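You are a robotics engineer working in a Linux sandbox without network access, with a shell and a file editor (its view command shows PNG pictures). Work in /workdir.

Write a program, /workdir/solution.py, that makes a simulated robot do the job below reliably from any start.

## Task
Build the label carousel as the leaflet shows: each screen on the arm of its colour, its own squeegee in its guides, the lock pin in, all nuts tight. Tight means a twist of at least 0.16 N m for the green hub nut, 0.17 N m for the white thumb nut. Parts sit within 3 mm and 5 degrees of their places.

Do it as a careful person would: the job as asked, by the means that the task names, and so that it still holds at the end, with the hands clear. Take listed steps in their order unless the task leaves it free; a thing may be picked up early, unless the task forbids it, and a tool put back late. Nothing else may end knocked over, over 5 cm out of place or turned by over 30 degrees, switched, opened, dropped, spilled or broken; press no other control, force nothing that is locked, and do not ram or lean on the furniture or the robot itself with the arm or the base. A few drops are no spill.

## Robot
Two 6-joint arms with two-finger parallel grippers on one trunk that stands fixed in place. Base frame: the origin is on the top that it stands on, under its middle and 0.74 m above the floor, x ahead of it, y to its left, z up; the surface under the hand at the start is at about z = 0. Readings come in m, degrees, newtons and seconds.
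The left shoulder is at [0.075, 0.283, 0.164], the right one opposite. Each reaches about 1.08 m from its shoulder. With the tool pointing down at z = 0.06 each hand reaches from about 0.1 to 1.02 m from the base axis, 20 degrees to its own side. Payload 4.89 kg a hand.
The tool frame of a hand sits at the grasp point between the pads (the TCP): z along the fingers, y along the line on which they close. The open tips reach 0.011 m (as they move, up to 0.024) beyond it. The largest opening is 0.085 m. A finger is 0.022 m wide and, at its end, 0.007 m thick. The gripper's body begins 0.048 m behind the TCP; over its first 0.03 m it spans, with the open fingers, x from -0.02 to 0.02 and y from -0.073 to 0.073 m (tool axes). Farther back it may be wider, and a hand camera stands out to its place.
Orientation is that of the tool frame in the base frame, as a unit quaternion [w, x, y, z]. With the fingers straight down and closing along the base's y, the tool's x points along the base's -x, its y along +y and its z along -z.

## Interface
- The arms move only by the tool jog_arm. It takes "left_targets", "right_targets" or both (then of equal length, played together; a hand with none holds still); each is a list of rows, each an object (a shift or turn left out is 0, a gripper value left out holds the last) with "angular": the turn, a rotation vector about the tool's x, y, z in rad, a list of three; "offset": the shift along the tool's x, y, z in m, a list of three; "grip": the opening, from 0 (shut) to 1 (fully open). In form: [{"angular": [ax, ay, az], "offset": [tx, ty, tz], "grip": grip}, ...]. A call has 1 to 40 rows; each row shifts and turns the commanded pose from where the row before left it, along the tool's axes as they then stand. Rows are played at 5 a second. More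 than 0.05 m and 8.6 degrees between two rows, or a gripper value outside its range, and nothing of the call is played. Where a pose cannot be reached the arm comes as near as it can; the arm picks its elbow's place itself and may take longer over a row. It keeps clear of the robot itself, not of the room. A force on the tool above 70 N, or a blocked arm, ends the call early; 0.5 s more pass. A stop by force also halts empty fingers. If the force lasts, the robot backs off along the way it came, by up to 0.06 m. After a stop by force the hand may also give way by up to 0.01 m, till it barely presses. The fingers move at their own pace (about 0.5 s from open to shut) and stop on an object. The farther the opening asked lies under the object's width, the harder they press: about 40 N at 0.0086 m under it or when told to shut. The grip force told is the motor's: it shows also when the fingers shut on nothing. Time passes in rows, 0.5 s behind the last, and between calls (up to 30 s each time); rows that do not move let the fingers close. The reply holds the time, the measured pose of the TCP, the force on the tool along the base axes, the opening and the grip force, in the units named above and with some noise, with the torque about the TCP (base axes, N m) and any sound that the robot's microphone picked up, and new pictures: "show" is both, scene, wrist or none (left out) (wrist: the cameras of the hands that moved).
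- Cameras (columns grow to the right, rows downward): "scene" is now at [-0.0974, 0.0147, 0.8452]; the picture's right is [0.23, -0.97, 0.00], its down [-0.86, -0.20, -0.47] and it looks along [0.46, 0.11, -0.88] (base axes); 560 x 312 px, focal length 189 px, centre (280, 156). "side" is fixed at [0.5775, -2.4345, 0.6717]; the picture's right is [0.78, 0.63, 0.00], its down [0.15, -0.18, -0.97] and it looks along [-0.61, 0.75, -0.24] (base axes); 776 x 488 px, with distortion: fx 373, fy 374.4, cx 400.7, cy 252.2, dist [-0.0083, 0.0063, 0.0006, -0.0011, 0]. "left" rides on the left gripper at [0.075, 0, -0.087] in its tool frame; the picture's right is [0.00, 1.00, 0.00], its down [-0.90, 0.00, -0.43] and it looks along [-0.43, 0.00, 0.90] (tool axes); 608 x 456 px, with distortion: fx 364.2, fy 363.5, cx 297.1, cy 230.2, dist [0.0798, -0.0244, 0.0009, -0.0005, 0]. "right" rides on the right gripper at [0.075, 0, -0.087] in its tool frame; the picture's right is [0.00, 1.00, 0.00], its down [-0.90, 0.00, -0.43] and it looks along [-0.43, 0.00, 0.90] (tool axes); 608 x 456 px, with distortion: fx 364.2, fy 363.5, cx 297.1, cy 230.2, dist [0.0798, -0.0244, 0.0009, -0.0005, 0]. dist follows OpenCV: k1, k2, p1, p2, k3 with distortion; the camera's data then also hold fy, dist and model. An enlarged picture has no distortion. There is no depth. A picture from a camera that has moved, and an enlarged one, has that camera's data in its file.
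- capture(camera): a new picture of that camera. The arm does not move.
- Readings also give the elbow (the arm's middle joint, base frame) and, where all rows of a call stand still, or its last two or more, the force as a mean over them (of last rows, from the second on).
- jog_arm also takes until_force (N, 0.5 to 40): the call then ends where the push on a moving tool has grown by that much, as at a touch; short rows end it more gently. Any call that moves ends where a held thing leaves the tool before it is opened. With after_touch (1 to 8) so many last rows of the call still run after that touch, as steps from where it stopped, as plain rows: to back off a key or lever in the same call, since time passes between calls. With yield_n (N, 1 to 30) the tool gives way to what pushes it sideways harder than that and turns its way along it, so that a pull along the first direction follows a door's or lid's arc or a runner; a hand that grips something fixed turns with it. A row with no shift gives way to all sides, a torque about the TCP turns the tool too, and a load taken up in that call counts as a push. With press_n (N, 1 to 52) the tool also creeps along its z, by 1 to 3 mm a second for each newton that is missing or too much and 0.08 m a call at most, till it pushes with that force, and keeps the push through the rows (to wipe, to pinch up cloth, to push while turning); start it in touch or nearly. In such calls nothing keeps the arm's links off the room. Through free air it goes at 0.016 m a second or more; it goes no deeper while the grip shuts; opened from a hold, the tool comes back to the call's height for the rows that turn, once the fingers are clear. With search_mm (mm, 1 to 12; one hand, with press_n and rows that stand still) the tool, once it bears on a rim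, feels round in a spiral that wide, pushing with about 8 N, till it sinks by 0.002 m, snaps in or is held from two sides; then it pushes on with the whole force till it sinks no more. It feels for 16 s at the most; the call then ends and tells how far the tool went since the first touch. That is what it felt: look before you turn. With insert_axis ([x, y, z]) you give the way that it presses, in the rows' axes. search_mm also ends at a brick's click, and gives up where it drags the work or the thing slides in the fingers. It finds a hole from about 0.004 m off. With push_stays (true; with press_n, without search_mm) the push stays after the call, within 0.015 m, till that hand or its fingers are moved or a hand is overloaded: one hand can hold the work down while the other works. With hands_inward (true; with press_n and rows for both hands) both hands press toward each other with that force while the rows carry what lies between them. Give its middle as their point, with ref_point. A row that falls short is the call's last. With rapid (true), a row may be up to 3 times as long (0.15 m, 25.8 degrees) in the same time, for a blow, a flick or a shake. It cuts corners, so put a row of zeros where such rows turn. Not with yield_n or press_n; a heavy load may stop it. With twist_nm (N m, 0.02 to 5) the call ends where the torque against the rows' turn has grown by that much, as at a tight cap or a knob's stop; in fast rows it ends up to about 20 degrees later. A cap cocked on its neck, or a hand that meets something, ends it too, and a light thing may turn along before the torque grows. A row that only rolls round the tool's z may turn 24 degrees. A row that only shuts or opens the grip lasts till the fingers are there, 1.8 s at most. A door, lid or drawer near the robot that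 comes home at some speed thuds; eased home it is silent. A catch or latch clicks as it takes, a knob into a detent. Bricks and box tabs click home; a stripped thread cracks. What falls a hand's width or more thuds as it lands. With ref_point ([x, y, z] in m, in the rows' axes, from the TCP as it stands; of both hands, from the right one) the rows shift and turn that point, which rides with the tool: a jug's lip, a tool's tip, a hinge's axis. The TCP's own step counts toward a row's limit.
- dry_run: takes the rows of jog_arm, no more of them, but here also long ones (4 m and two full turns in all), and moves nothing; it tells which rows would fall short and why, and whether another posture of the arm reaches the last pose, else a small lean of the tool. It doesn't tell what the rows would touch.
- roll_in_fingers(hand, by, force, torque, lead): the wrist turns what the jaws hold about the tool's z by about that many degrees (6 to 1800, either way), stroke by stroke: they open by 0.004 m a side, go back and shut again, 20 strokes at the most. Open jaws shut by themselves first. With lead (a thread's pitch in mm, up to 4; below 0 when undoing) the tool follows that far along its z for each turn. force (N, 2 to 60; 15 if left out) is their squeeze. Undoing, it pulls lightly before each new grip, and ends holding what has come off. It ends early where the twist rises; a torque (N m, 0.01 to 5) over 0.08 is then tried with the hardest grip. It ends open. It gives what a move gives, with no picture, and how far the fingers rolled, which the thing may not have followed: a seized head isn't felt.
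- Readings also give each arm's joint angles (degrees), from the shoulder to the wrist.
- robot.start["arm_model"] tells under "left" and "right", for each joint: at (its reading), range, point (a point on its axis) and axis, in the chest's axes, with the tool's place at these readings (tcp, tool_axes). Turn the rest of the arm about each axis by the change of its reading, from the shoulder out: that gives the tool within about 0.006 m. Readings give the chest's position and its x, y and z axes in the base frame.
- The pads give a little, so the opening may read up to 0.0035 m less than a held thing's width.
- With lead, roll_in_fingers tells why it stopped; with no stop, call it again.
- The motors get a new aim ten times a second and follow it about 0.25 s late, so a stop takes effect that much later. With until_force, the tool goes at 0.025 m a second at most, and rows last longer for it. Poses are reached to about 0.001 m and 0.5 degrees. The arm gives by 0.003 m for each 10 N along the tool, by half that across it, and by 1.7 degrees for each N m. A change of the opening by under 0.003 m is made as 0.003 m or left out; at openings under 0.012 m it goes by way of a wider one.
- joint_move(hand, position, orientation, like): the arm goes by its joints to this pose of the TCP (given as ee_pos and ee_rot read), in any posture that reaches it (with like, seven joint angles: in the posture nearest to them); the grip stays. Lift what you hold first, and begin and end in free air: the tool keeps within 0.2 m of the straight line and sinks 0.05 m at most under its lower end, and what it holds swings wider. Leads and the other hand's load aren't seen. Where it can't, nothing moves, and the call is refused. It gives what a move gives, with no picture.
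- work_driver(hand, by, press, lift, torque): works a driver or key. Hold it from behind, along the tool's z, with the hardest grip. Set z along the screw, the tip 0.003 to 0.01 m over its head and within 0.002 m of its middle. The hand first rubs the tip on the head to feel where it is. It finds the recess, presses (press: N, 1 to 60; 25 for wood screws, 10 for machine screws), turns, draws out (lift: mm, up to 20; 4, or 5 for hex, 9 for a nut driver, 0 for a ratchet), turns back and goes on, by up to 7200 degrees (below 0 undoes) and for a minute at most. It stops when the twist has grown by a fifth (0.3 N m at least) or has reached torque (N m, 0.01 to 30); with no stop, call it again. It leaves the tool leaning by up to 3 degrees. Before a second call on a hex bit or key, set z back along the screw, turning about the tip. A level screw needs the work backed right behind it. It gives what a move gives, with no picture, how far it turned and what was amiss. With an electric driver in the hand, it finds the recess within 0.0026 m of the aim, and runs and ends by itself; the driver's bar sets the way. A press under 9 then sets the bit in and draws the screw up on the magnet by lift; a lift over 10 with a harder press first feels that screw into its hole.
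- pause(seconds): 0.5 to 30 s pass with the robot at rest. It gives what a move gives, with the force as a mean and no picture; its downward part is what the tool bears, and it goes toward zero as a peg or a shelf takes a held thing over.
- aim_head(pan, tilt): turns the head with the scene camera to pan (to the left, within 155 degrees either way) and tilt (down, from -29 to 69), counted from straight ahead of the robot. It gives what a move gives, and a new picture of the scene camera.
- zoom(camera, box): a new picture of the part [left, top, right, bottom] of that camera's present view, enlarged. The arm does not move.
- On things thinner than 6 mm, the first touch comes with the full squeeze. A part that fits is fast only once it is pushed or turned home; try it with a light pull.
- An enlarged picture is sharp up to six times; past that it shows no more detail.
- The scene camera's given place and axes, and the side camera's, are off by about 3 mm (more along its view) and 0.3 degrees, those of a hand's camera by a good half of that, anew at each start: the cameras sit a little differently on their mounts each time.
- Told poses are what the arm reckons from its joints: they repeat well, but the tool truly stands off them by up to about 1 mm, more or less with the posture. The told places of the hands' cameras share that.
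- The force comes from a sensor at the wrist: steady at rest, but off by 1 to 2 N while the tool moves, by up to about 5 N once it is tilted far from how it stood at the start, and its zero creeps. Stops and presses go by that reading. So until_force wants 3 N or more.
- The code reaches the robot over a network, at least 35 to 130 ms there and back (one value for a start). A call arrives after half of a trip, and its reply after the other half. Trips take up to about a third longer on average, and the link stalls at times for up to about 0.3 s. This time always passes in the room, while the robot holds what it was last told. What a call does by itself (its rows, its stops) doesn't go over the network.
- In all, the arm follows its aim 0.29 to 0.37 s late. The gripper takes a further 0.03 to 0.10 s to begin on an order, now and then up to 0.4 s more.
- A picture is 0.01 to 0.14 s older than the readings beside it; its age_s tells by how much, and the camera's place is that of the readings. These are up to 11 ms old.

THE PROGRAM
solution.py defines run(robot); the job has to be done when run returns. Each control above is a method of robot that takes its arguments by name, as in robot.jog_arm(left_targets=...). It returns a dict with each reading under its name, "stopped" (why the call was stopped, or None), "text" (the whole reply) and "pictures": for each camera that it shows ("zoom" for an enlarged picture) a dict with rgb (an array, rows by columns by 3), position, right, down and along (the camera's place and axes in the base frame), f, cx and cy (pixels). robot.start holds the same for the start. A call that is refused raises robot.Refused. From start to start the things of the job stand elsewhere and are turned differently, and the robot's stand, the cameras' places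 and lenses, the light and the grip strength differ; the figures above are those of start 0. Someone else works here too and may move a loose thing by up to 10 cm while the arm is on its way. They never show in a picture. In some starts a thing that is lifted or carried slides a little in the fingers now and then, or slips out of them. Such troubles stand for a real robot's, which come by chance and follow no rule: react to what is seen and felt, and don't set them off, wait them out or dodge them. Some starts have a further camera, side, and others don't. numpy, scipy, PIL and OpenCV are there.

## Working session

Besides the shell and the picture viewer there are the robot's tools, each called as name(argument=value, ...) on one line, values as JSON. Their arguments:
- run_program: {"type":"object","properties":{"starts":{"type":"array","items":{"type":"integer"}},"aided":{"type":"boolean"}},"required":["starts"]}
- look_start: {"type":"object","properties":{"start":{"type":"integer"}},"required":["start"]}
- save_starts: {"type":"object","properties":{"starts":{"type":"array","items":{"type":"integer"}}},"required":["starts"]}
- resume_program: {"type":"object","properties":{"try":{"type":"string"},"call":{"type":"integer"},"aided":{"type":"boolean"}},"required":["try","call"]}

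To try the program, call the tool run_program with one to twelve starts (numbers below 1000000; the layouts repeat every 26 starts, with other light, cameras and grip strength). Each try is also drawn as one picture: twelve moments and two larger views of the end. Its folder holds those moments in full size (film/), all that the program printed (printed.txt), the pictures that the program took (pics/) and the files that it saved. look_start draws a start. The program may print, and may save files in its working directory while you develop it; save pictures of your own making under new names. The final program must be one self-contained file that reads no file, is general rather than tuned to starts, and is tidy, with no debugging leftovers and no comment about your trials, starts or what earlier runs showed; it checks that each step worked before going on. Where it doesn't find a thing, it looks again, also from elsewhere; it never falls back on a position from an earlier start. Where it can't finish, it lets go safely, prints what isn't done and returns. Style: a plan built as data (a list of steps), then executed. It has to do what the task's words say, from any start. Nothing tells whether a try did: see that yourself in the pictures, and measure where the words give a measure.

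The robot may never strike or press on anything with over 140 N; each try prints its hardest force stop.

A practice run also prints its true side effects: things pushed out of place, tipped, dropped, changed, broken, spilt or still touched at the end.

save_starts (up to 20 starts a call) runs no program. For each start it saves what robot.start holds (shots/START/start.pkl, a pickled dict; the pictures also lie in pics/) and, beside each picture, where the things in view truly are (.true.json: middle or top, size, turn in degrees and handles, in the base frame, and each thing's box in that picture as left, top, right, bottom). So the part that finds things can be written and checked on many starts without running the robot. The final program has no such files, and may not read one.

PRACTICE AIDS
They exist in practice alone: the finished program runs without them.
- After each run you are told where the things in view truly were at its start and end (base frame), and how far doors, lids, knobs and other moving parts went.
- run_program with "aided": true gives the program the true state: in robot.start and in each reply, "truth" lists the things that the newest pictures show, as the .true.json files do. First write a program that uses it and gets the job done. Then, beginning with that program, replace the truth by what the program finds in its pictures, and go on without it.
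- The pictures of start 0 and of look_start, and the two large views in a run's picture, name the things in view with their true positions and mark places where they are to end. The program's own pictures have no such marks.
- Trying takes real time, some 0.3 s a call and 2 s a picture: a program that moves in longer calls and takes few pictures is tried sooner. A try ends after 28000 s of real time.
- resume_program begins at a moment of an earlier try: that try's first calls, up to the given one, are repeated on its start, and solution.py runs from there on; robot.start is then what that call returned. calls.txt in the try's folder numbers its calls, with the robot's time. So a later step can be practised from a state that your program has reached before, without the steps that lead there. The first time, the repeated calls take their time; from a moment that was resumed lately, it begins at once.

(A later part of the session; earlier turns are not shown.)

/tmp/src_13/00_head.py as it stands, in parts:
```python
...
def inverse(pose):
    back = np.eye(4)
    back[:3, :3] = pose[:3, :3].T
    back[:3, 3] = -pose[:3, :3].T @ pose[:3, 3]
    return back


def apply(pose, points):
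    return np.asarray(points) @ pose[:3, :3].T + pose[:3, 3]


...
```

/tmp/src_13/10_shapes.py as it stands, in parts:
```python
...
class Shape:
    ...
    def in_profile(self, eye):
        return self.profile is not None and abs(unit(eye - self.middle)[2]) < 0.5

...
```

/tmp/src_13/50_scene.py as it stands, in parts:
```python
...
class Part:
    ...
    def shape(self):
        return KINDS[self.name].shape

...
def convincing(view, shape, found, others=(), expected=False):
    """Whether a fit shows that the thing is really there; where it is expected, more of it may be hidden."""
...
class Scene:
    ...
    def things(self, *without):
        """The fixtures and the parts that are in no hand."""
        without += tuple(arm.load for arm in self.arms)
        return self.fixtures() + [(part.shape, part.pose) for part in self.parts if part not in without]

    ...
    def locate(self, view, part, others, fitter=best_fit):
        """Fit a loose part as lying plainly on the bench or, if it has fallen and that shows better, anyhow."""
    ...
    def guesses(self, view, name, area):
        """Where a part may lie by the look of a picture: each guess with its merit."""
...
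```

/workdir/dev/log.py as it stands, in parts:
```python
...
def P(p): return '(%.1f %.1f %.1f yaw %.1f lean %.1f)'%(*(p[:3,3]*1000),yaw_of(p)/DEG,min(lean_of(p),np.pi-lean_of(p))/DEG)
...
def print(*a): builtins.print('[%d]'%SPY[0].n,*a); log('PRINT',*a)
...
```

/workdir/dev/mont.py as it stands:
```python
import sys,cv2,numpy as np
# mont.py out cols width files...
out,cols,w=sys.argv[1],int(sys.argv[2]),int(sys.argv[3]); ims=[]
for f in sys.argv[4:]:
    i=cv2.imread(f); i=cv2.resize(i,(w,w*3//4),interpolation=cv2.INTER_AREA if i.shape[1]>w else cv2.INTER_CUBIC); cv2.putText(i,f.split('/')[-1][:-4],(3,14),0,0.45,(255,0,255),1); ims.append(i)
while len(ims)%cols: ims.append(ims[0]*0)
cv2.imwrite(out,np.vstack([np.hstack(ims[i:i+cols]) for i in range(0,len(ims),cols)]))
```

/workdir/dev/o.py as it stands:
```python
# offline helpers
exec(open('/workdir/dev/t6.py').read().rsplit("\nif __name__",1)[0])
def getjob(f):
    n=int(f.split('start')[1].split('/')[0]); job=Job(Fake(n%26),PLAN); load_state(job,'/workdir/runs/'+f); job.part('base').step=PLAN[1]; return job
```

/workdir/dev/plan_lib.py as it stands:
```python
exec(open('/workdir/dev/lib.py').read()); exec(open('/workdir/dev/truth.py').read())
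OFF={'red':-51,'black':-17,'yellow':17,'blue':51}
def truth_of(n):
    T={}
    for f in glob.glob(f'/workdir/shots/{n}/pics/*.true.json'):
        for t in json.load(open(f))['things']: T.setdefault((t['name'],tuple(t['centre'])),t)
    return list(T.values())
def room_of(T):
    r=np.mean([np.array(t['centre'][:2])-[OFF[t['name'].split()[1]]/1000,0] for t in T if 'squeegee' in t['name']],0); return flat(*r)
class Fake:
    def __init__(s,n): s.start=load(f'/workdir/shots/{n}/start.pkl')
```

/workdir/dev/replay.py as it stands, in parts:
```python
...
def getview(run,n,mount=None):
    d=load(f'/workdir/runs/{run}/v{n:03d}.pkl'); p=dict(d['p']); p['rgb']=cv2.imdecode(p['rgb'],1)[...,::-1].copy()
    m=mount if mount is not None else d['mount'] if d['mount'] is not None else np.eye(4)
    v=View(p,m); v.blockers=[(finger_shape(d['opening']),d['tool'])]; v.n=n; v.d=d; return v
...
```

```bash
cd /workdir; cat src/30_vision.py src/35_find.py; cat dev/map.py | head -40
```

```text
# ---------------------------------------------------------------- measuring by edges

class View:
    """A picture without distortion and the pose of the camera that took it."""

    def __init__(self, picture, mount=np.eye(4)):
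        self.rgb, self.f = picture["rgb"], picture["f"]
        self.centre = np.array([picture["cx"], picture["cy"]], float)
        self.size = np.array(self.rgb.shape[1::-1])
        self.told = shift(*picture["position"])
        axes = np.c_[picture["right"], picture["down"], picture["along"]]
        self.told[:3, :3] = Rotation.from_matrix(axes).as_matrix()
        self.pose = self.told @ mount
        self.tone = cv2.GaussianBlur(np.sqrt(self.rgb.astype(np.float32) / 255 + 0.02), (0, 0), 0.8)
        self.blockers = []

    @property
    def eye(self):
        return self.pose[:3, 3]

    def project(self, points):
        """Pixels and depths of points."""
        local = apply(inverse(self.pose), points)
        depth = np.maximum(local[..., 2], 1e-3)
        return local[..., :2] / depth[..., None] * self.f + self.centre, depth

    def sample(self, image, pixels):
        pixels = pixels.astype(np.float32)
        return cv2.remap(image, pixels[..., 0], pixels[..., 1], cv2.INTER_LINEAR,
                         borderMode=cv2.BORDER_REPLICATE)

    def sees(self, points, others=(), border=4):
        """Which points are in the picture and hidden by none of the (shape, pose) others."""
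        pixels, _ = self.project(points)
        seen = ((pixels > border) & (pixels < self.size - 1 - border)).all(-1)
        for shape, pose in (*self.blockers, *others):
            if seen.any():
                back = inverse(pose)
                seen[seen] = ~shape.hides(apply(back, self.eye), apply(back, points[seen]))
        return seen


Matches = namedtuple("Matches", "points normals gaps weights trust whole pixel")


def match_edges(view, shape, pose, reach, others=()):
    """Look across each visible edge of the shape, up to reach, for the edge in the picture.

    Each match says how far (gaps) a model point is from the found edge, along a normal.
    """
    rows = shape.edges(apply(inverse(pose), view.eye))
    points, tangents = apply(pose, rows[:, :3]), rows[:, 3:6] @ pose[:3, :3].T
    rays = unit(points - view.eye)
    normals = np.cross(rays, tangents)
    keep = (norm(normals) > 0.25) & view.sees(points, others)
    if keep.sum() < 8:
        return None
    points, normals, rays = points[keep], unit(normals[keep]), rays[keep]
    pixel = float(np.median(view.project(points)[1])) / view.f
    step = max(0.5 * pixel, reach / 25)
    count = int(np.ceil(max(reach, 2 * pixel) / step))
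    across = np.arange(-count - 2, count + 3) * step
    along = np.cross(normals, rays) * max(pixel, 0.25 * MM)
    profile = sum(view.sample(view.tone, view.project(
        (points + k * along)[:, None] + across[:, None] * normals[:, None])[0]) for k in (-1, 0, 1)) / 3
    slope = norm(profile[:, 2:] - profile[:, :-2]) * pixel / (2 * step)
    left, middle, right = slope[:, :-2], slope[:, 1:-1], slope[:, 2:]
    places = across[2:-2]
    merit = np.where((middle >= left) & (middle > right), np.sqrt(middle), 0)
    best = (merit * np.exp(-(places / (count * step)) ** 2)).argmax(1)
    left, middle, right, merit = (a[np.arange(len(best)), best] for a in (left, middle, right, merit))
    bend = np.minimum(left - 2 * middle + right, -1e-9)
    gaps = places[best] + step * np.clip(0.5 * (left - right) / bend, -0.5, 0.5)
    weights = np.clip((merit ** 2 - 0.004) / 0.016, 0, 1)
    return Matches(points, normals, gaps, weights, rows[keep, 6], rows[:, 6].sum(), pixel)


def inliers(matches, width):
    """Robust weights: one for a match that fits, zero beyond the width."""
    width = max(width, 1.5 * matches.pixel)
    return matches.weights * np.clip(1 - (matches.gaps / width) ** 2, 0, 1) ** 2


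def leverage(matches, frame):
    """How the gaps close under a small twist of the given frame."""
    arms = np.cross(matches.points - frame[:3, 3], matches.normals)
    return np.c_[matches.normals @ frame[:3, :3], arms @ frame[:3, :3]]


# How much of a shape's edges the pictures confirm: of those in sight (score), in all (count), of its outline (share).
Fit = namedtuple("Fit", "pose score count share")
STANDING = np.array([10 * MM, 10 * MM, 0.3 * MM, 0.15 * DEG, 0.15 * DEG, 15 * DEG])  # how far a pose may be off


def narrowing(reach):
    """Search widths for the rounds of a fit."""
    return np.geomspace(reach, 0.5 * MM, 8)


def add_evidence(normal, matches, jacobian, reach):
    """Add a picture's matches to the normal equations, kept as one wide matrix."""
    weights = inliers(matches, 1.5 * reach) * matches.trust / max(0.7 * MM, 2 * matches.pixel) ** 2
    normal += (jacobian * weights[:, None]).T @ np.c_[jacobian, matches.gaps]


def agreement(views, shape, pose, others=()):
    found = [m for m in (match_edges(view, shape, pose, MM, others) for view in views) if m]
    if not found:
        return Fit(pose, 0.0, 0.0, 0.0)
    count = sum(inliers(m, max(0.8 * MM, 2 * m.pixel)) @ m.trust for m in found)
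    return Fit(pose, count / sum(m.trust.sum() for m in found), count, count / sum(m.whole for m in found))


def fit(views, shape, pose, reach=3 * MM, spread=STANDING, frame=None, others=()):
    """Move a shape until its edges meet those in the pictures; it may twist by about spread in the frame."""
    frame = shift(*apply(pose, shape.middle)) if frame is None else frame
    within, moved = inverse(frame) @ pose, np.zeros(6)
    for width in narrowing(reach):
        normal = np.c_[np.diag(spread ** -2), -moved * spread ** -2]
        for view in views:
            matches = match_edges(view, shape, frame @ twist(moved) @ within, width, others)
            if matches:
                add_evidence(normal, matches, leverage(matches, frame @ twist(moved)), width)
        moved += np.linalg.solve(normal[:, :6], normal[:, 6])
    return agreement(views, shape, frame @ twist(moved) @ within, others)


def best_fit(views, shape, pose, spread=STANDING, frame=None, others=()):
    """Fit a shape from its supposed pose and, while the match is poor, from poses round that."""
    frame = shift(*apply(pose, shape.middle)) if frame is None else frame
    best = fit(views, shape, pose, 2.5 * MM, spread, frame, others)
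    steps = np.r_[[4 * MM] * 3, [min(3.5 * MM / shape.radius, 12 * DEG)] * 3]
    for times, axis in itertools.product((1, -1, 2, -2, 3, -3), range(6)):
        if best.score > 0.8:
            break
        if abs(times) * steps[axis] < 2.5 * spread[axis]:
            start = frame @ twist(np.eye(6)[axis] * times * steps) @ inverse(frame) @ pose
            found = fit(views, shape, start, 2.5 * MM, spread, frame, others)
            if found.score > best.score + 0.02 and found.count > best.count:
                best = found
    return best


def calibrate(views, shape, pose):
    """From views of one standing thing, find how the camera truly sits on its mount."""
    alone = [best_fit([view], shape, pose, np.r_[STANDING[:2], 3 * MM, STANDING[3:]]) for view in views]
    rows = [np.c_[-view.told[:3, :3], np.eye(3, 2), (found.pose - pose)[:3, 3]] * found.score ** 4
            for view, found in zip(views, alone)]
    rows = np.vstack([*rows, 0.05 * np.eye(5, 6)])
    guess = np.linalg.lstsq(rows[:, :5], rows[:, 5], rcond=None)[0]  # the shifts of the camera and of the thing
    pose = shift(*guess[3:]) @ pose
    spread, moved = np.r_[[2 * MM] * 3, [0.25 * DEG] * 3, STANDING], np.r_[guess[:3], np.zeros(9)]
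    for width in np.repeat(narrowing(3 * MM), 2):
        normal = np.c_[np.diag(spread ** -2), -moved * spread ** -2]
        frame = pose @ twist(moved[6:])
        for view in views:
            view.pose = view.told @ twist(moved[:6])
            matches = match_edges(view, shape, frame, width)
            if matches:
                add_evidence(normal, matches, np.c_[-leverage(matches, view.pose), leverage(matches, frame)], width)
        moved += np.linalg.solve(normal[:, :12], normal[:, 12])
    return twist(moved[:6]), agreement(views, shape, pose @ twist(moved[6:]))


# ---------------------------------------------------------------- finding things

# For each colour: log(red / green), log(blue / green) and log(brightness), then how far each may be off.
PALETTE = {"white": (0.02, -0.1, 5.2, 0.15, 0.18, 0.5), "metal": (0.02, -0.16, 4.6, 0.15, 0.2, 0.6),
           "slate": (-0.03, -0.04, 4.3, 0.15, 0.22, 0.6), "black": (0.03, -0.1, 3.65, 0.17, 0.22, 0.5),
           "yellow": (0.19, -1.3, 4.55, 0.16, 0.7, 0.5), "red": (0.95, -0.2, 4.1, 0.4, 0.25, 0.5),
           "blue": (-0.37, 0.42, 4.25, 0.25, 0.27, 0.5), "green": (-0.55, -0.5, 4.1, 0.3, 0.3, 0.5),
           "orange": (0.53, -0.8, 4.3, 0.2, 0.5, 0.5), "wood": (0.2, -0.42, 4.7, 0.15, 0.22, 0.5),
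           "brass": (0.22, -0.95, 4.3, 0.2, 0.65, 1.0), "dark": (0.2, -0.5, 3.2, 0.6, 0.9, 1.1),
           "amber": (0.32, -0.8, 4.5, 0.09, 0.3, 0.6)}


def tints(samples):
    """The colour of picture samples (..., samples, 3) in the terms of the palette."""
    red, green, blue = np.moveaxis(np.log(np.median(samples, -2) + 8.0), -1, 0)
    return np.stack([red - green, blue - green, (red + green + blue) / 3], -1)


def colour_error(view, shape, pose, others=(), unseen=np.inf):
    """How unlike the shape's colours the picture is, whatever the light; up to 1 is a match."""
    seen, shown = {}, shape.solids if lean_of(pose) < 30 * DEG else shape.bodies  # the marks are on top
    for colour in shape.paint.keys() & {solid.colour for solid in shown}:
        points = apply(pose, shape.paint[colour])
        points = points[view.sees(points, others)]
        if len(points) > 3:
            seen[colour] = tints(view.sample(view.rgb, view.project(points[None])[0])[0])
    if shape.solids[0].colour not in seen:
        return unseen
    expected = np.array([PALETTE[colour] for colour in seen])
    errors = np.array(list(seen.values())) - expected[:, :3]
    errors[:, 2] -= np.average(errors[:, 2], weights=expected[:, 5] ** -2)
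    return float(np.abs(errors / expected[:, 3:]).max())


def hue_errors(view, shape, poses):
    """How unlike the shape's first colour the picture is, for each of many poses."""
    colour = shape.solids[0].colour
    points, expected = shape.paint[colour], np.array(PALETTE[colour])
    points = points[::len(points) // 15 + 1] @ poses[:, :3, :3].transpose(0, 2, 1) + poses[:, None, :3, 3]
    return np.abs((tints(view.sample(view.rgb, view.project(points)[0])) - expected[:3]) / expected[3:])[:, :2].max(1)


def edge_field(view, corner, size, cell, level):
    """The picture laid on a level plane, as edge directions (doubled angles) of about unit strength."""
    plane = np.array([[cell, 0, corner[0]], [0, cell, corner[1]], [0, 0, level], [0, 0, 1]])
    lens = np.array([[view.f, 0, view.centre[0]], [0, view.f, view.centre[1]], [0, 0, 1]])
    warp = lens @ (inverse(view.pose) @ plane)[:3]
    pixel = (view.eye[2] - level) / view.f
    tone = cv2.GaussianBlur(view.tone, (0, 0), max(0.3, 0.5 * cell / pixel))
    laid = cv2.warpPerspective(tone, warp, size, flags=cv2.INTER_LINEAR | cv2.WARP_INVERSE_MAP,
                               borderValue=(np.nan,) * 3)
    slope = np.nan_to_num(cv2.Sobel(laid, -1, 1, 0, scale=1 / 8) + 1j * cv2.Sobel(laid, -1, 0, 1, scale=1 / 8))
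    return ((slope ** 2).sum(-1) / ((np.abs(slope) ** 2).sum(-1) + 0.02 ** 2)).astype(np.complex64)


def candidates(view, shape, rest, low, high, count):
    """The poses between low and high in which the resting shape's outline and colour show best."""
    rows = shape.edges(apply(inverse(rest.pose), 50 * UP))
    points, tangents = apply(rest.pose, rows[:, :3]), rows[:, 3:6] @ rest.pose[:3, :3].T
    keep = np.abs(points[:, 2] - rest.level) < 7.5 * MM
    middle = complex(*apply(rest.pose, shape.middle)[:2])
    places = points[keep, :2] @ [1, 1j] - middle
    normals = -(tangents[keep, :2] @ [1, 1j]) ** 2 * np.sqrt(rows[keep, 6])
    extent = np.abs(places).max()
    cell = np.clip(extent / 16, 0.9 * MM, 2.6 * MM)
    corner = low - extent
    size = [fft.next_fast_len(int(length / cell) + 2) for length in high - low + 2 * extent]
    spectrum = fft.fft2(edge_field(view, corner, size, cell, rest.level))
    turns = int(2 * np.pi * extent / (1.7 * cell) / rest.symmetry) if rest.symmetry else 1
    peaks = []
    for yaw in np.arange(turns) * 2 * np.pi / turns / max(rest.symmetry, 1):
        turned = places * np.exp(1j * yaw) / cell
        template = np.zeros(size[::-1], np.complex64)
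        np.add.at(template, (np.rint(turned.imag).astype(int), np.rint(turned.real).astype(int)),
                  normals * np.exp(2j * yaw) / np.abs(normals).sum())
        scores = np.ascontiguousarray(fft.ifft2(spectrum * fft.fft2(template).conj()).real)
        ys, xs = np.nonzero((scores > 0.2) & (scores == cv2.dilate(scores, np.ones((7, 7)))))
        peaks += [(scores[y, x], complex(*corner) + complex(x, y) * cell, yaw) for y, x in zip(ys, xs)]
    peaks = sorted((peak for peak in peaks if low[0] <= peak[1].real <= high[0] and low[1] <= peak[1].imag <= high[1]),
                   key=lambda peak: -peak[0])[:3000]
    if not peaks:
        return []
    centred = shift(-middle.real, -middle.imag) @ rest.pose
    poses = np.array([flat(place.real, place.imag, yaw) @ centred for _, place, yaw in peaks])
    best = []
    for i in np.argsort(0.15 * np.maximum(hue_errors(view, shape, poses), 0.8) - [peak[0] for peak in peaks]):
        if len(best) < count and all(abs(peaks[i][1] - peaks[k][1]) > 0.5 * extent
                                     or abs(wrap(peaks[i][2] - peaks[k][2])) > 40 * DEG for k in best):
            best.append(i)
    return poses[best]


def likeness(view, colour):
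    """How like a colour each pixel is, from zero to one."""
    expected = np.array(PALETTE[colour])
    off = tints(cv2.GaussianBlur(view.rgb, (0, 0), 1.5)[..., None, :]) - expected[:3]
    errors = norm((off / expected[3:])[..., :2]) ** 2
    if colour == "black":  # it is less green than the mat, and darker than grey things
        errors += (off[..., :2].sum(-1) / 0.14) ** 2 + (np.maximum(off[..., 2] - 0.2, 0) / 0.6) ** 2
    return np.exp(-errors).astype(np.float32)


def standing_out(view, image, half, poses, offset):
    """For each pose of a box, how much more the image shows just inside the box's outline than just outside."""
    signs = np.array([np.roll([0, a, b], axis) for axis in range(3) for a in (-1, 1) for b in (-1, 1)])
    tangents = (signs == 0) * half
    sights = (view.eye - poses[:, None, :3, 3]) @ poses[:, :3, :3] - signs * half
    across = np.cross(tangents, unit(sights))
    lengths = norm(across) * (((sights * signs) > 0).sum(-1) == 1)
    outward = unit(across * (across * signs).sum(-1, keepdims=True)) * offset
    points = np.hstack([signs * half + t * tangents + side * outward for side in (-1, 1) for t in (-0.7, 0, 0.7)])
    pixels = view.project(points @ poses[:, :3, :3].transpose(0, 2, 1) + poses[:, None, :3, 3])[0]
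    shown = view.sample(image, pixels).reshape(-1, 2, 3, 12).mean(2)
    return ((shown[:, 0] - shown[:, 1]) * lengths).sum(1) / lengths.sum(1)


def tumble(views, half, colour, place, random, count=2000):
    """Poses near a place in which a box of a colour stands out in all the views, bred from random ones."""
    images = [likeness(view, colour) for view in views]
    points = random.uniform([-0.15, -0.15, 0], [0.15, 0.15, 0.12], (15 * count, 1, 3)) + place * [1, 1, 0]
    shown = np.prod([view.sample(image, view.project(points)[0]) + 0.05 for view, image in zip(views, images)],
                    axis=0, dtype=float)
    poses = np.tile(np.eye(4), (count, 1, 1))
    poses[:, :3, 3] = random.choice(points[:, 0], count, p=shown[:, 0] / shown.sum())
    poses[:, :3, :3] = Rotation.from_quat(random.normal(size=(count, 4))).as_matrix()
    for offset in np.geomspace(5 * MM, 1.5 * MM, 6):
        blurred = [(view, cv2.GaussianBlur(image, (0, 0), 0.6 * offset * view.f / norm(view.eye - place)))
                   for view, image in zip(views, images)]
        merits = np.full(len(poses), -1.0)
        for _ in range(25):
            tried = poses.copy()
            tried[:, :3, 3] += random.normal(0, 0.6 * offset, (len(poses), 3))
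            turned = Rotation.from_rotvec(random.normal(0, offset / half.max(), (len(poses), 3)))
            tried[:, :3, :3] = poses[:, :3, :3] @ turned.as_matrix()
            scores = np.mean([standing_out(view, image, half, tried, offset) for view, image in blurred], axis=0)
            poses[scores > merits], merits = tried[scores > merits], np.maximum(scores, merits)
        betters = ((norm(poses[:, None, :3, 3] - poses[:, :3, 3]) < 0.03) & (merits > merits[:, None])).sum(1)
        poses = poses[np.argsort(-merits / (1 + betters) ** 0.3)[:len(poses) // 2]]  # no one place takes them all
    return poses


def blade_shows(views, shape, pose, others):
    """How well the pictures bear out that a squeegee's blade is on the side where a pose has it."""
    points, total = apply(pose, BLADE), 0.0
    for view in views:
        alike = view.sample(likeness(view, "amber"), view.project(points[None])[0])[0]
        total += np.mean((alike - 0.3) * view.sees(points, [(shape, pose), *others]))
    return total


exec(open('/workdir/dev/replay.py').read())
def layout(n):
    job=Job(Fake(n),PLAN); load_state(job,'/workdir/dev/states/%d.pkl'%n); job.part('base').step=PLAN[1]; return job
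COL=dict(white=(255,255,255),metal=(170,170,170),slate=(110,100,100),black=(20,20,20),yellow=(0,220,240),red=(30,30,220),blue=(220,100,30),green=(40,190,40),orange=(0,120,255),wood=(120,180,215),brass=(30,170,200),dark=(0,0,0))
def draw(job,S=0.62,ghosts=True):
    im=np.full((int(850*S),int(900*S),3),(70,85,70),np.uint8); o=job.room[:2,3]
    def px(p): return np.c_[(o[1]+0.65-p[:,1])*1e3*S,(o[0]+0.28-p[:,0])*1e3*S].astype(np.int32)
    def put(shape,pose,default,fill=True):
        for s in shape.solids:
            if s.half[2]==0 and not s.colour: continue
            p=np.vstack([rim(s,s.centre[2]+k*s.half[2],0.003)[0] for k in (-1,1)]); h=cv2.convexHull(px(apply(pose,p)))
            cv2.fillConvexPoly(im,h,COL.get(s.colour,default)) if fill else cv2.polylines(im,[h],True,default,1)
    for sh,po in job.surroundings(): put(sh,po,(150,110,150),False)
    for sh,po in job.fixtures(): put(sh,po,(150,110,150))
    for p in job.parts: put(p.shape,p.pose,(140,140,140))
    if ghosts:
        for sh,po in job.ghosts():
            if sh.radius>0.06: put(Shape(sh.solids[:2]),po,(255,200,120),False)
    return im
if __name__=='__main__':
    ims=[]
    for n in map(int,sys.argv[1:]): im=draw(layout(n)); cv2.putText(im,str(n),(8,28),0,0.9,(255,255,255),2); ims.append(im)
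    while len(ims)%3: ims.append(ims[0]*0)
    cv2.imwrite('/tmp/m.png',np.vstack([np.hstack(ims[i:i+3]) for i in range(0,len(ims),3)]))
```

```bash
cd /workdir/runs/043_start179; grep "check thumb nut (\(29\|30\|31\|32\)[0-9.]* 5[6-9]" log.txt | cut -c1-140; python /workdir/dev/mont.py /tmp/m.png 3 520 o545_held.jpg o599_placed.jpg o620_thumb_nut.jpg o650_thumb_nut.jpg $(grep "check thumb nut (\(29\|30\|31\|32\)[0-9.]* 5[6-9]" log.txt | awk '{print substr($1,2)}' | uniq | tail -2 | sed 's/.*/o&_thumb_nut.jpg/'); tail -3 log.txt
```

```text
[620 t1418 c98]   check thumb nut (304.4 575.5 -0.0 yaw -0.0 lean 0.0) score 0.49 n 66 col 1.24 no
[620 t1418 c98]   check thumb nut (304.4 575.5 -0.0 yaw -0.0 lean 0.0) score 0.49 n 66 col 1.24 no
[650 t1473 c107]   check thumb nut (308.1 587.3 -0.0 yaw -0.0 lean 0.0) score 0.48 n 65 col 1.71 no
[650 t1473 c107]   check thumb nut (308.1 587.3 -0.0 yaw -0.0 lean 0.0) score 0.48 n 65 col 1.71 no
[678 t1521 c120]   check thumb nut (310.7 578.1 -0.0 yaw -0.0 lean 0.0) score 0.46 n 63 col 1.67 no
[678 t1521 c121]   check thumb nut (310.7 578.1 -0.0 yaw -0.0 lean 0.0) score 0.46 n 63 col 1.67 no
[709 t1574 c134]   check thumb nut (303.4 585.1 -0.0 yaw -0.1 lean 0.0) score 0.44 n 59 col 1.75 no
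[709 t1574 c134]   check thumb nut (303.4 585.1 -0.0 yaw -0.1 lean 0.0) score 0.44 n 59 col 1.75 no
[725 t1602 c141]   check thumb nut (314.4 578.6 -0.0 yaw -0.0 lean 0.0) score 0.46 n 60 col 1.62 no
[725 t1602 c141]   check thumb nut (314.4 578.6 -0.0 yaw -0.0 lean 0.0) score 0.46 n 60 col 1.62 no
[787 t1710 c157]   check thumb nut (309.9 576.7 -0.0 yaw 0.0 lean 0.0) score 0.41 n 55 col 1.69 no
[787 t1710 c157]   check thumb nut (309.9 576.7 -0.0 yaw 0.0 lean 0.0) score 0.41 n 55 col 1.69 no
[841 t1821 c172]   check thumb nut (309.6 577.9 -0.0 yaw 0.0 lean 0.0) score 0.48 n 78 col 1.72 no
[841 t1821 c172]   check thumb nut (309.6 577.9 -0.0 yaw 0.0 lean 0.0) score 0.48 n 78 col 1.72 no
[849 t1836 c174]   check thumb nut (309.0 576.7 0.0 yaw 0.2 lean 0.0) score 0.55 n 91 col 1.72 no
[849 t1836 c174]   check thumb nut (309.0 576.7 0.0 yaw 0.2 lean 0.0) score 0.55 n 91 col 1.72 no
[881 t1880 c186]   check thumb nut (307.3 581.9 0.0 yaw 0.1 lean 0.0) score 0.46 n 62 col 1.62 no
[881 t1880 c187]   check thumb nut (307.3 581.9 0.0 yaw 0.1 lean 0.0) score 0.46 n 62 col 1.62 no
[913 t1943 c200]   check thumb nut (316.5 578.1 0.0 yaw -0.1 lean 0.0) score 0.49 n 67 col 1.67 no
[913 t1943 c200]   check thumb nut (316.5 578.1 0.0 yaw -0.1 lean 0.0) score 0.49 n 67 col 1.67 no
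[937 t1988 c209]   check thumb nut (310.2 575.6 -0.0 yaw -33.4 lean 0.0) score 0.44 n 60 col 1.79 no
[937 t1988 c209]   check thumb nut (310.2 575.6 -0.0 yaw -33.4 lean 0.0) score 0.44 n 60 col 1.79 no
[980 t2133 c309]   check thumb nut (313.0 585.5 15.0 yaw -179.9 lean 0.0) score 0.48 n 82 col 0.38 no
[980 t2133 c309]   check thumb nut (313.0 585.5 15.0 yaw -179.9 lean 0.0) score 0.48 n 82 col 0.38 no
[1062 t2494 c672]   check thumb nut (311.2 579.3 15.0 yaw -180.0 lean 0.0) score 0.56 n 96 col 0.23 no
[1062 t2494 c672]   check thumb nut (311.2 579.3 15.0 yaw -180.0 lean 0.0) score 0.56 n 96 col 0.23 no
[1062 t2494 c675]   check thumb nut (301.2 579.2 0.0 yaw 0.1 lean 0.0) score 0.51 n 69 col 1.19 no
[1062 t2494 c675]   check thumb nut (301.2 579.2 0.0 yaw 0.1 lean 0.0) score 0.51 n 69 col 1.19 no
[1108 t2754 c855]   check thumb nut (317.7 584.6 12.0 yaw 18.4 lean 90.0) score 0.64 n 100 col 0.22 no
[1108 t2754 c855]   check thumb nut (317.7 584.6 12.0 yaw 18.4 lean 90.0) score 0.64 n 100 col 0.22 OK
[1108 t2754 c858]   check thumb nut (308.6 585.4 -0.0 yaw -0.1 lean 0.0) score 0.45 n 61 col 1.67 no
[1108 t2754 c858]   check thumb nut (308.6 585.4 -0.0 yaw -0.1 lean 0.0) score 0.45 n 61 col 1.67 no
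[1152 t2966 c1084]   check thumb nut (394.8 -164.3 42.6 yaw -99.1 lean 89.7) score 0.41 n 64 col 0.41 no
[1152 t2966 c1084]   check thumb nut (394.8 -164.3 42.6 yaw -99.1 lean 89.7) score 0.41 n 64 col 0.41 no
[1153 t2966 c1084]      > dry_run {} every row is in reach
```

View /tmp/m.png

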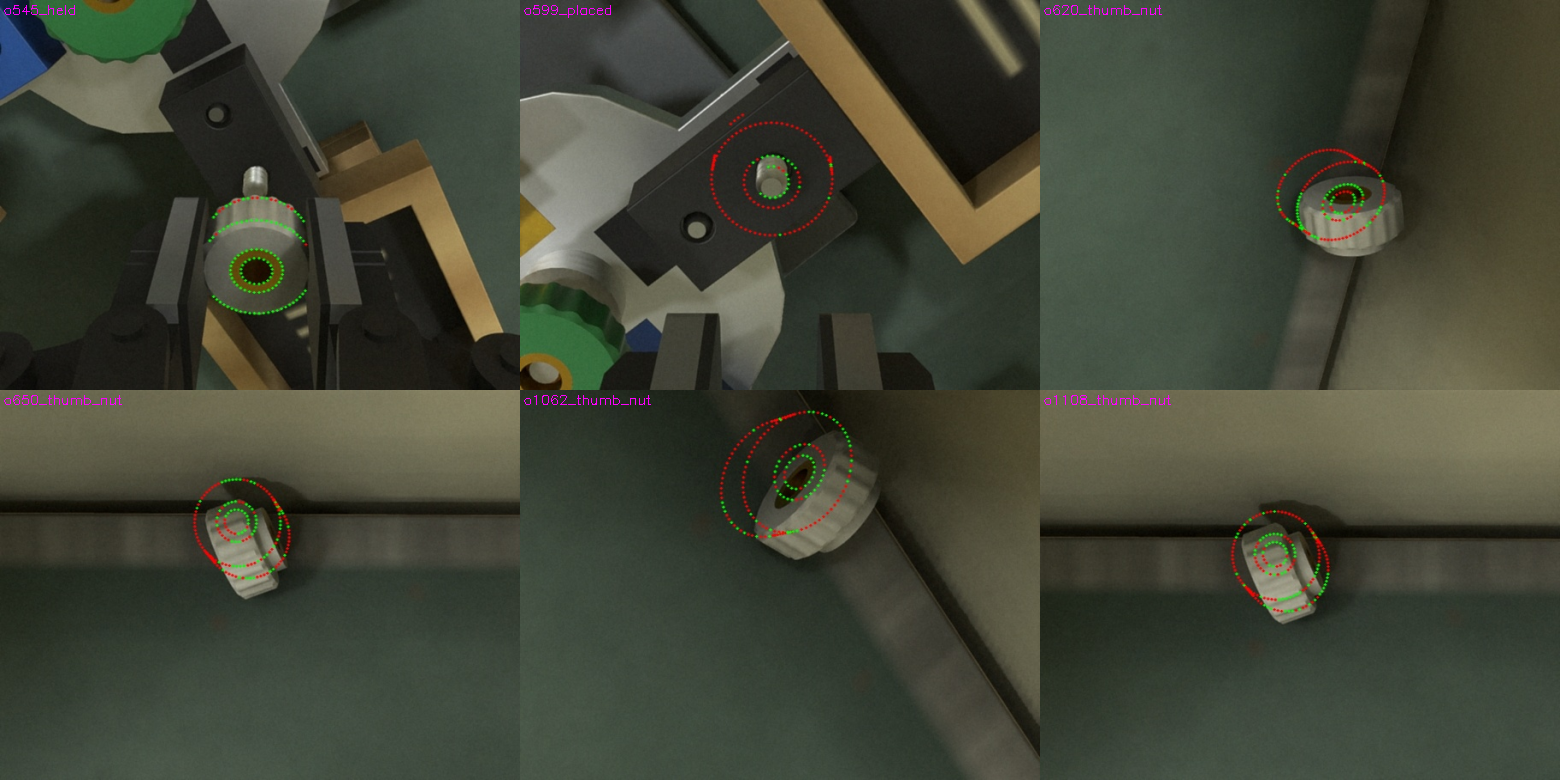

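```bash
cd /workdir; cat dev/replay.py; cat > /tmp/a.py <<'E'
exec(open("/workdir/dev/o.py").read())
import time
run='043_start179'
job=getjob(run+'/state_15.pkl')
job.parts=[p for p in job.parts if p.step or p.name!='thumb nut']; job.fallen={'thumb nut'}
for n in (620,650,678,709,725,787,841,849,881,913,937,980,1062,1108):
    v=getview(run,n); t=time.time()
    c=np.array([0.309,0.581])
    g=sorted(job.guesses(v,'thumb nut',(c-0.025,c+0.025)),key=lambda e:-e[0])
    print(n,'%.1fs'%(time.time()-t),len(g))
    for m,p in g[:3]:
        f=job.locate(v,p,job.things()); print('    %.2f'%m,P(f.pose),apply(f.pose,p.shape.middle)*1e3,'sc %.2f sh %.2f'%(f.score,f.share),p.shape.in_profile(apply(inverse(f.pose),v.eye)),convincing(v,p.shape,f),convincing(v,p.shape,f,expected=True))
E
python /tmp/a.py
```

```text
exec(open('/workdir/dev/plan_lib.py').read())
_l=open('/workdir/dev/log.py').read()
exec(_l.split('class Spy')[0]); exec('def load_state'+_l.split('def load_state')[1].split('def resumed')[0]); exec('def overlay'+_l.split('def overlay')[1].split('def note')[0].replace("'o%03d","'/tmp/o%03d"))
def getview(run,n,mount=None):
    d=load(f'/workdir/runs/{run}/v{n:03d}.pkl'); p=dict(d['p']); p['rgb']=cv2.imdecode(p['rgb'],1)[...,::-1].copy()
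    m=mount if mount is not None else d['mount'] if d['mount'] is not None else np.eye(4)
    v=View(p,m); v.blockers=[(finger_shape(d['opening']),d['tool'])]; v.n=n; v.d=d; return v
def numbers(run): return sorted(int(os.path.basename(f)[1:-4]) for f in glob.glob(f'/workdir/runs/{run}/v[0-9]*.pkl'))
620 1.3s 3
    0.45 (314.0 582.6 15.0 yaw -180.0 lean 0.0) [314.05 582.59   7.95] sc 0.49 sh 0.49 False False False
    0.21 (299.7 575.4 0.0 yaw 0.1 lean 0.0) [299.68 575.43   7.05] sc 0.49 sh 0.49 False False False
    0.15 (312.8 576.0 0.0 yaw -0.0 lean 0.0) [312.84 576.     7.05] sc 0.50 sh 0.50 False False False
650 1.5s 7
    0.53 (317.8 584.1 12.0 yaw 21.8 lean 90.0) [311.12 581.82  12.04] sc 0.67 sh 0.55 True False True
    0.46 (309.0 579.7 15.0 yaw -180.0 lean 0.0) [309.03 579.73   7.93] sc 0.51 sh 0.51 False False False
    0.41 (310.9 597.7 12.0 yaw 92.1 lean 90.0) [311.57 590.66  12.01] sc 0.56 sh 0.56 True False True
678 1.5s 2
    0.47 (318.6 584.2 11.6 yaw 21.5 lean 87.4) [311.95 581.87  11.3 ] sc 0.69 sh 0.69 True False True
    0.17 (304.3 586.0 -0.0 yaw -0.0 lean 0.0) [304.3  586.     7.04] sc 0.52 sh 0.52 False False False
709 1.4s 2
    0.38 (318.0 583.7 12.0 yaw -158.9 lean 90.0) [311.34 581.23  12.03] sc 0.79 sh 0.79 True False True
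    0.32 (299.7 576.9 12.0 yaw -155.2 lean 90.0) [306.34 579.36  12.02] sc 0.59 sh 0.59 True False True
725 1.3s 2
    0.53 (317.2 583.7 12.0 yaw -156.5 lean 90.0) [310.69 580.98  12.02] sc 0.68 sh 0.47 True False True
    0.33 (312.8 577.1 15.0 yaw -168.9 lean 0.0) [312.82 577.07   7.95] sc 0.52 sh 0.52 False False False
787 1.6s 5
    0.50 (299.9 577.0 12.1 yaw 20.3 lean 90.0) [306.5  579.55  12.05] sc 0.61 sh 0.51 True False True
    0.35 (307.3 586.3 15.0 yaw -157.7 lean 0.0) [307.3  586.34   7.91] sc 0.53 sh 0.53 False False False
    0.35 (318.4 584.6 12.0 yaw -157.3 lean 90.0) [311.91 581.84  12.03] sc 0.57 sh 0.47 True False True
841 1.3s 10
    0.56 (318.0 583.6 12.0 yaw -160.8 lean 90.0) [311.49 580.9   12.05] sc 0.73 sh 0.70 True False True
    0.46 (300.0 576.5 12.0 yaw -160.4 lean 90.0) [306.6  579.03  12.05] sc 0.58 sh 0.53 True False True
    0.45 (311.4 586.5 15.0 yaw -168.9 lean 0.0) [311.45 586.54   7.95] sc 0.52 sh 0.52 False False False
849 1.5s 9
    0.57 (319.4 582.7 12.0 yaw 21.8 lean 90.0) [312.73 580.37  12.01] sc 0.72 sh 0.69 True False True
    0.51 (321.0 578.5 12.0 yaw -146.5 lean 90.0) [315.04 574.66  12.  ] sc 0.56 sh 0.46 True False True
    0.46 (305.8 587.4 15.0 yaw -168.8 lean 0.0) [305.8  587.43   7.97] sc 0.54 sh 0.51 False False False
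881 1.6s 6
    0.58 (317.7 584.2 12.0 yaw 22.0 lean 90.0) [311.04 581.9   12.04] sc 0.70 sh 0.59 True False True
    0.36 (307.3 584.2 15.0 yaw -179.9 lean 0.0) [307.27 584.18   7.95] sc 0.50 sh 0.50 False False False
    0.36 (307.8 595.7 12.0 yaw -56.2 lean 90.0) [311.75 589.85  11.99] sc 0.50 sh 0.50 False False False
913 1.3s 5
    0.44 (299.7 578.0 11.1 yaw -159.1 lean 85.3) [306.3  580.41  10.52] sc 0.55 sh 0.54 True False True
    0.41 (316.0 583.6 15.0 yaw 179.6 lean 0.0) [316.05 583.55   7.93] sc 0.54 sh 0.54 False False False
    0.40 (296.6 587.6 12.0 yaw 148.4 lean 90.0) [301.33 582.34  11.99] sc 0.56 sh 0.46 False False False
937 1.6s 3
    0.52 (318.5 584.1 12.0 yaw 22.0 lean 90.0) [311.89 581.74  12.03] sc 0.69 sh 0.57 True False True
    0.35 (307.4 586.0 15.0 yaw -180.0 lean 0.0) [307.4  586.02   7.94] sc 0.51 sh 0.51 False False False
    0.14 (305.7 587.4 -0.0 yaw 0.2 lean 0.0) [305.7  587.36   7.05] sc 0.47 sh 0.47 False False False
980 1.4s 3
    0.39 (308.8 585.9 15.0 yaw -179.9 lean 0.0) [308.82 585.93   7.95] sc 0.52 sh 0.52 False False False
    0.37 (304.8 589.1 12.0 yaw -64.6 lean 90.0) [308.26 582.98  11.98] sc 0.49 sh 0.49 True False True
    0.23 (302.1 575.6 0.0 yaw -0.0 lean 0.0) [302.13 575.64   7.06] sc 0.48 sh 0.48 False False False
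1062 1.3s 4
    0.46 (313.5 580.5 15.0 yaw -180.0 lean 0.0) [313.46 580.53   7.95] sc 0.51 sh 0.51 False False False
    0.40 (299.8 576.8 12.0 yaw -156.1 lean 90.0) [306.34 579.49  12.  ] sc 0.56 sh 0.56 True False True
    0.35 (312.0 590.1 12.0 yaw -75.0 lean 90.0) [314.01 583.35  12.  ] sc 0.54 sh 0.54 True False True
1108 1.5s 6
    0.53 (317.8 584.5 12.0 yaw 21.6 lean 90.0) [311.14 582.21  12.03] sc 0.65 sh 0.54 True False True
    0.47 (300.4 574.9 12.0 yaw 23.9 lean 89.9) [306.83 577.67  12.02] sc 0.52 sh 0.43 True False True
    0.45 (310.9 598.2 12.0 yaw 93.6 lean 90.0) [311.55 591.14  11.99] sc 0.56 sh 0.56 True False True
```

```bash
cd /workdir; awk '{n=substr($1,2)+0; if(n>=1104&&n<=1122) print}' runs/043_start179/log.txt | uniq | cut -c1-150; sed -n 548,560p runs/043_start179/calls.txt; grep -h "spin\|lower off\|held" runs/043_start1{57,68}/log.txt | awk '/held/{h=$0} /lower/{l=$0} /spin/{if(l!=""){print h; print l; print $0; l=""}}' | cut -c1-150
```

```text
[1104 t2693 c837]      > dry_run {} every row is in reach
[1107 t2754 c844]   check thumb nut (398.4 382.1 12.0 yaw -93.5 lean 86.9) score 0.00 n 0 col inf no
[1107 t2754 c845]   check thumb nut (398.1 397.4 11.7 yaw -93.5 lean 86.7) score 0.00 n 0 col inf no
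[1107 t2754 c847]   check thumb nut (396.0 372.4 14.2 yaw -93.7 lean 85.9) score 0.00 n 0 col inf no
[1107 t2754 c848]   check thumb nut (391.9 387.4 10.0 yaw -95.4 lean 85.2) score 0.00 n 0 col inf no
[1107 t2754 c851]   check thumb nut (412.9 374.7 73.5 yaw 85.0 lean 84.8) score 0.67 n 92 col 0.06 no
[1107 t2754 c851]   check thumb nut (412.9 374.7 73.5 yaw 85.0 lean 84.8) score 0.67 n 92 col 0.06 OK
[1108 t2754 c855]   check thumb nut (317.7 584.6 12.0 yaw 18.4 lean 90.0) score 0.64 n 100 col 0.22 no
[1108 t2754 c855]   check thumb nut (317.7 584.6 12.0 yaw 18.4 lean 90.0) score 0.64 n 100 col 0.22 OK
[1108 t2754 c858]   check thumb nut (308.6 585.4 -0.0 yaw -0.1 lean 0.0) score 0.45 n 61 col 1.67 no
[1109 t2754 c859]   check thumb nut (393.6 362.3 13.8 yaw -93.6 lean 84.9) score 0.00 n 0 col inf no
[1109 t2754 c860]   check thumb nut (391.8 377.3 10.9 yaw -94.6 lean 84.4) score 0.00 n 0 col inf no
[1109 t2754 c863]   check thumb nut (401.3 386.3 74.3 yaw 86.3 lean 85.6) score 0.54 n 89 col 0.28 no
[1109 t2754 c863]   check thumb nut (401.3 386.3 74.3 yaw 86.3 lean 85.6) score 0.54 n 89 col 0.28 OK
[1110 t2754 c866]   check thumb nut (411.0 361.3 13.7 yaw -93.1 lean 84.8) score 0.00 n 0 col inf no
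[1110 t2754 c868]   check thumb nut (412.2 381.6 17.2 yaw -93.2 lean 85.9) score 0.00 n 0 col inf no
[1110 t2754 c871]   check thumb nut (413.4 374.5 74.1 yaw 86.1 lean 85.8) score 0.68 n 92 col 0.12 no
[1110 t2754 c871]   check thumb nut (413.4 374.5 74.1 yaw 86.1 lean 85.8) score 0.68 n 92 col 0.12 OK
[1111 t2754 c872]   check thumb nut (412.1 377.6 19.9 yaw -93.3 lean 86.8) score 0.00 n 0 col inf no
[1111 t2754 c874]   check thumb nut (412.9 391.7 18.7 yaw -93.6 lean 86.2) score 0.00 n 0 col inf no
[1112 t2754 c878]   check thumb nut (369.1 431.3 14.8 yaw -179.5 lean 11.2) score 0.82 n 4 col inf no
[1112 t2754 c881]   check thumb nut (386.5 424.1 102.3 yaw 179.7 lean 2.4) score 0.57 n 93 col 0.38 no
[1112 t2754 c882]   check thumb nut (372.6 431.2 0.1 yaw 0.3 lean 11.1) score 0.85 n 4 col inf no
[1113 t2754 c883]   check thumb nut (352.2 400.5 12.0 yaw 177.1 lean 90.0) score 0.13 n 2 col inf no
[1114 t2754 c885]   check thumb nut (441.3 420.9 15.1 yaw -179.7 lean 0.0) score 0.61 n 3 col inf no
[1115 t2754 c887]   check thumb nut (402.5 201.7 -0.0 yaw 0.0 lean 0.0) score 0.00 n 0 col inf no
[1116 t2754 c890]   check thumb nut (384.7 326.9 95.7 yaw 179.4 lean 2.4) score 0.39 n 66 col 0.35 no
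[1117 t2754 c890]      > dry_run {} every row is in reach
[1120 t2814 c899]   check thumb nut (362.5 -153.9 41.4 yaw -89.2 lean 88.3) score 0.58 n 116 col 0.21 no
[1120 t2814 c899]   check thumb nut (362.5 -153.9 41.4 yaw -89.2 lean 88.3) score 0.58 n 116 col 0.21 OK
[1120 t2814 c902]   check thumb nut (353.9 -185.3 37.3 yaw -90.4 lean 85.5) score 0.56 n 96 col 1.48 no
[1120 t2814 c905]   check thumb nut (333.8 -168.8 24.8 yaw -0.0 lean 0.4) score 0.44 n 64 col 2.28 no
[1121 t2814 c906]   check thumb nut (491.3 -210.2 15.0 yaw 179.9 lean 0.0) score 0.25 n 1 col inf no
[1121 t2814 c908]   check thumb nut (485.0 -224.3 12.0 yaw -84.0 lean 90.0) score 0.22 n 12 col inf no
[1121 t2814 c911]   check thumb nut (443.7 -202.2 44.5 yaw 178.6 lean 1.9) score 0.45 n 73 col 0.21 no
[1121 t2814 c914]   check thumb nut (445.2 -211.0 44.7 yaw 98.7 lean 89.1) score 0.57 n 81 col 0.12 no
[1121 t2814 c914]   check thumb nut (445.2 -211.0 44.7 yaw 98.7 lean 89.1) score 0.57 n 81 col 0.12 OK
[1121 t2814 c916]   check thumb nut (495.0 -219.5 -0.0 yaw 0.3 lean 0.0) score 0.23 n 19 col 1.42 no
[1121 t2814 c919]   check thumb nut (456.1 -195.3 21.6 yaw 3.0 lean 3.8) score 0.46 n 60 col 1.51 no
[1122 t2814 c923]   check thumb nut (434.8 -189.6 43.4 yaw -86.8 lean 82.7) score 0.65 n 130 col 0.19 no
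[1122 t2814 c923]   check thumb nut (434.8 -189.6 43.4 yaw -86.8 lean 82.7) score 0.65 n 130 col 0.19 OK
[1122 t2814 c926]   check thumb nut (451.9 -203.6 30.5 yaw 2.1 lean 2.0) score 0.40 n 67 col 1.64 no
548 1063.4 s dry_run
549 1065.0 s jog_arm
550 1066.1 s jog_arm
551 1067.2 s jog_arm
552 1069.5 s jog_arm
553 1070.8 s jog_arm
554 1071.8 s jog_arm
555 1075.5 s jog_arm
556 1076.6 s jog_arm
557 1080.3 s jog_arm
558 1081.5 s jog_arm
559 1082.6 s jog_arm
560 1086.4 s jog_arm
[228 t377 c62]   held score 0.92 n 148 change in tool [ 0.36 -0.16  0.01 -0.01  0.48  0.  ] opening 33.9
[231 t380 c63]   lower off [ 0.15 -0.11  7.36] F [0.1 0.6 1.1] M [-0.08 -0.04  0.02] open 33.9
[232 t384 c63] spin 170.0 None [-0.1  -0.02  0.03] [-0.2  0.7  0.6]
[419 t732 c87]   held score 0.95 n 117 change in tool [-0.43 -0.51  0.42 -0.03  0.91 -0.01] opening 22.7
[422 t735 c87]   lower off [ 0.02 -0.31  5.25] F [0.2 1.1 0.5] M [-0.11  0.01  0.03] open 22.4
[423 t738 c87] spin 160.00000000000003 None [-0.15 -0.01  0.04] [-0.2  1.3  0.5]
[492 t905 c90]   held score 0.96 n 120 change in tool [-0.14  0.14 -0.08  0.01  0.31  0.  ] opening 23.2
[495 t908 c90]   lower off [-0.01 -0.01  5.58] F [ 0.1 -0.3  1.7] M [ 0.06 -0.03  0.  ] open 23.2
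[496 t911 c90] spin 160.00000000000003 None [0.09 0.   0.01] [ 0.  -0.5  2.3]
[566 t1074 c93]   held score 0.96 n 118 change in tool [ 0.07 -0.27  0.48 -0.01  1.01  0.02] opening 22.4
[570 t1079 c93]   lower off [0.32 0.47 5.29] F [-0.3  2.   0.2] M [-0.27  0.    0.  ] open 22.1
[571 t1082 c93] spin 170.0 None [-0.12  0.03 -0.01] [0.3 0.8 1.5]
[639 t1243 c96]   held score 0.96 n 120 change in tool [-0.24 -0.19  0.4  -0.    0.78 -0.01] opening 23.5
[643 t1248 c96]   lower off [0.23 0.55 5.27] F [-0.7  0.7  3.9] M [-0.26 -0.14  0.02] open 23.2
[644 t1251 c96] spin 160.00000000000003 None [-0.16 -0.12  0.05] [-1.1 -0.1  3.6]
[245 t424 c65]   held score 0.94 n 150 change in tool [ 0.33 -0.03 -0.04  0.01  0.08  0.  ] opening 33.6
[249 t430 c65]   lower off [-0.08  0.55  7.47] F [ 1.2 -0.2  0.1] M [-0.01  0.05  0.02] open 33.6
[250 t432 c65] spin 170.0 None [0.16 0.12 0.03] [ 0.5 -0.5 -0.5]
[392 t715 c79]   held score 0.95 n 120 change in tool [0.02 0.35 0.09 0.02 0.27 0.01] opening 24.0
[395 t719 c80]   lower off [-0.1   0.27  5.7 ] F [0.4 0.  1.4] M [-0.02  0.    0.02] open 24.0
[396 t722 c80] spin 170.0 None [-0.06  0.    0.03] [-0.5  0.7  3. ]
[443 t849 c81]   held score 0.96 n 120 change in tool [-0.3  -0.31 -0.03 -0.    0.29  0.01] opening 23.5
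[447 t854 c81]   lower off [-0.01  0.3   5.73] F [ 0.2 -0.1  1. ] M [0.07 0.04 0.01] open 23.5
[448 t857 c81] spin 160.00000000000003 None [0.1  0.16 0.05] [-0.5  1.4  0.5]
[495 t985 c82]   held score 0.97 n 119 change in tool [-0.05  0.06  0.06  0.    0.27  0.  ] opening 22.3
[499 t990 c83]   lower off [ 0.33 -0.38  5.73] F [ 0.  -0.5  1.4] M [0.1  0.05 0.02] open 22.3
[500 t993 c83] spin 160.00000000000003 None [-0.06  0.08  0.03] [-1.6 -0.8  0.4]
[567 t1152 c86]   held score 0.96 n 122 change in tool [ 0.21  0.23  0.31  0.    0.38 -0.02] opening 24.0
[570 t1156 c86]   lower off [0.13 0.46 5.71] F [-0.5 -0.6  5. ] M [-0.01 -0.01  0.01] open 24.0
[571 t1159 c86] spin 170.0 None [ 0.05 -0.22  0.03] [1.1 1.2 5.2]
```

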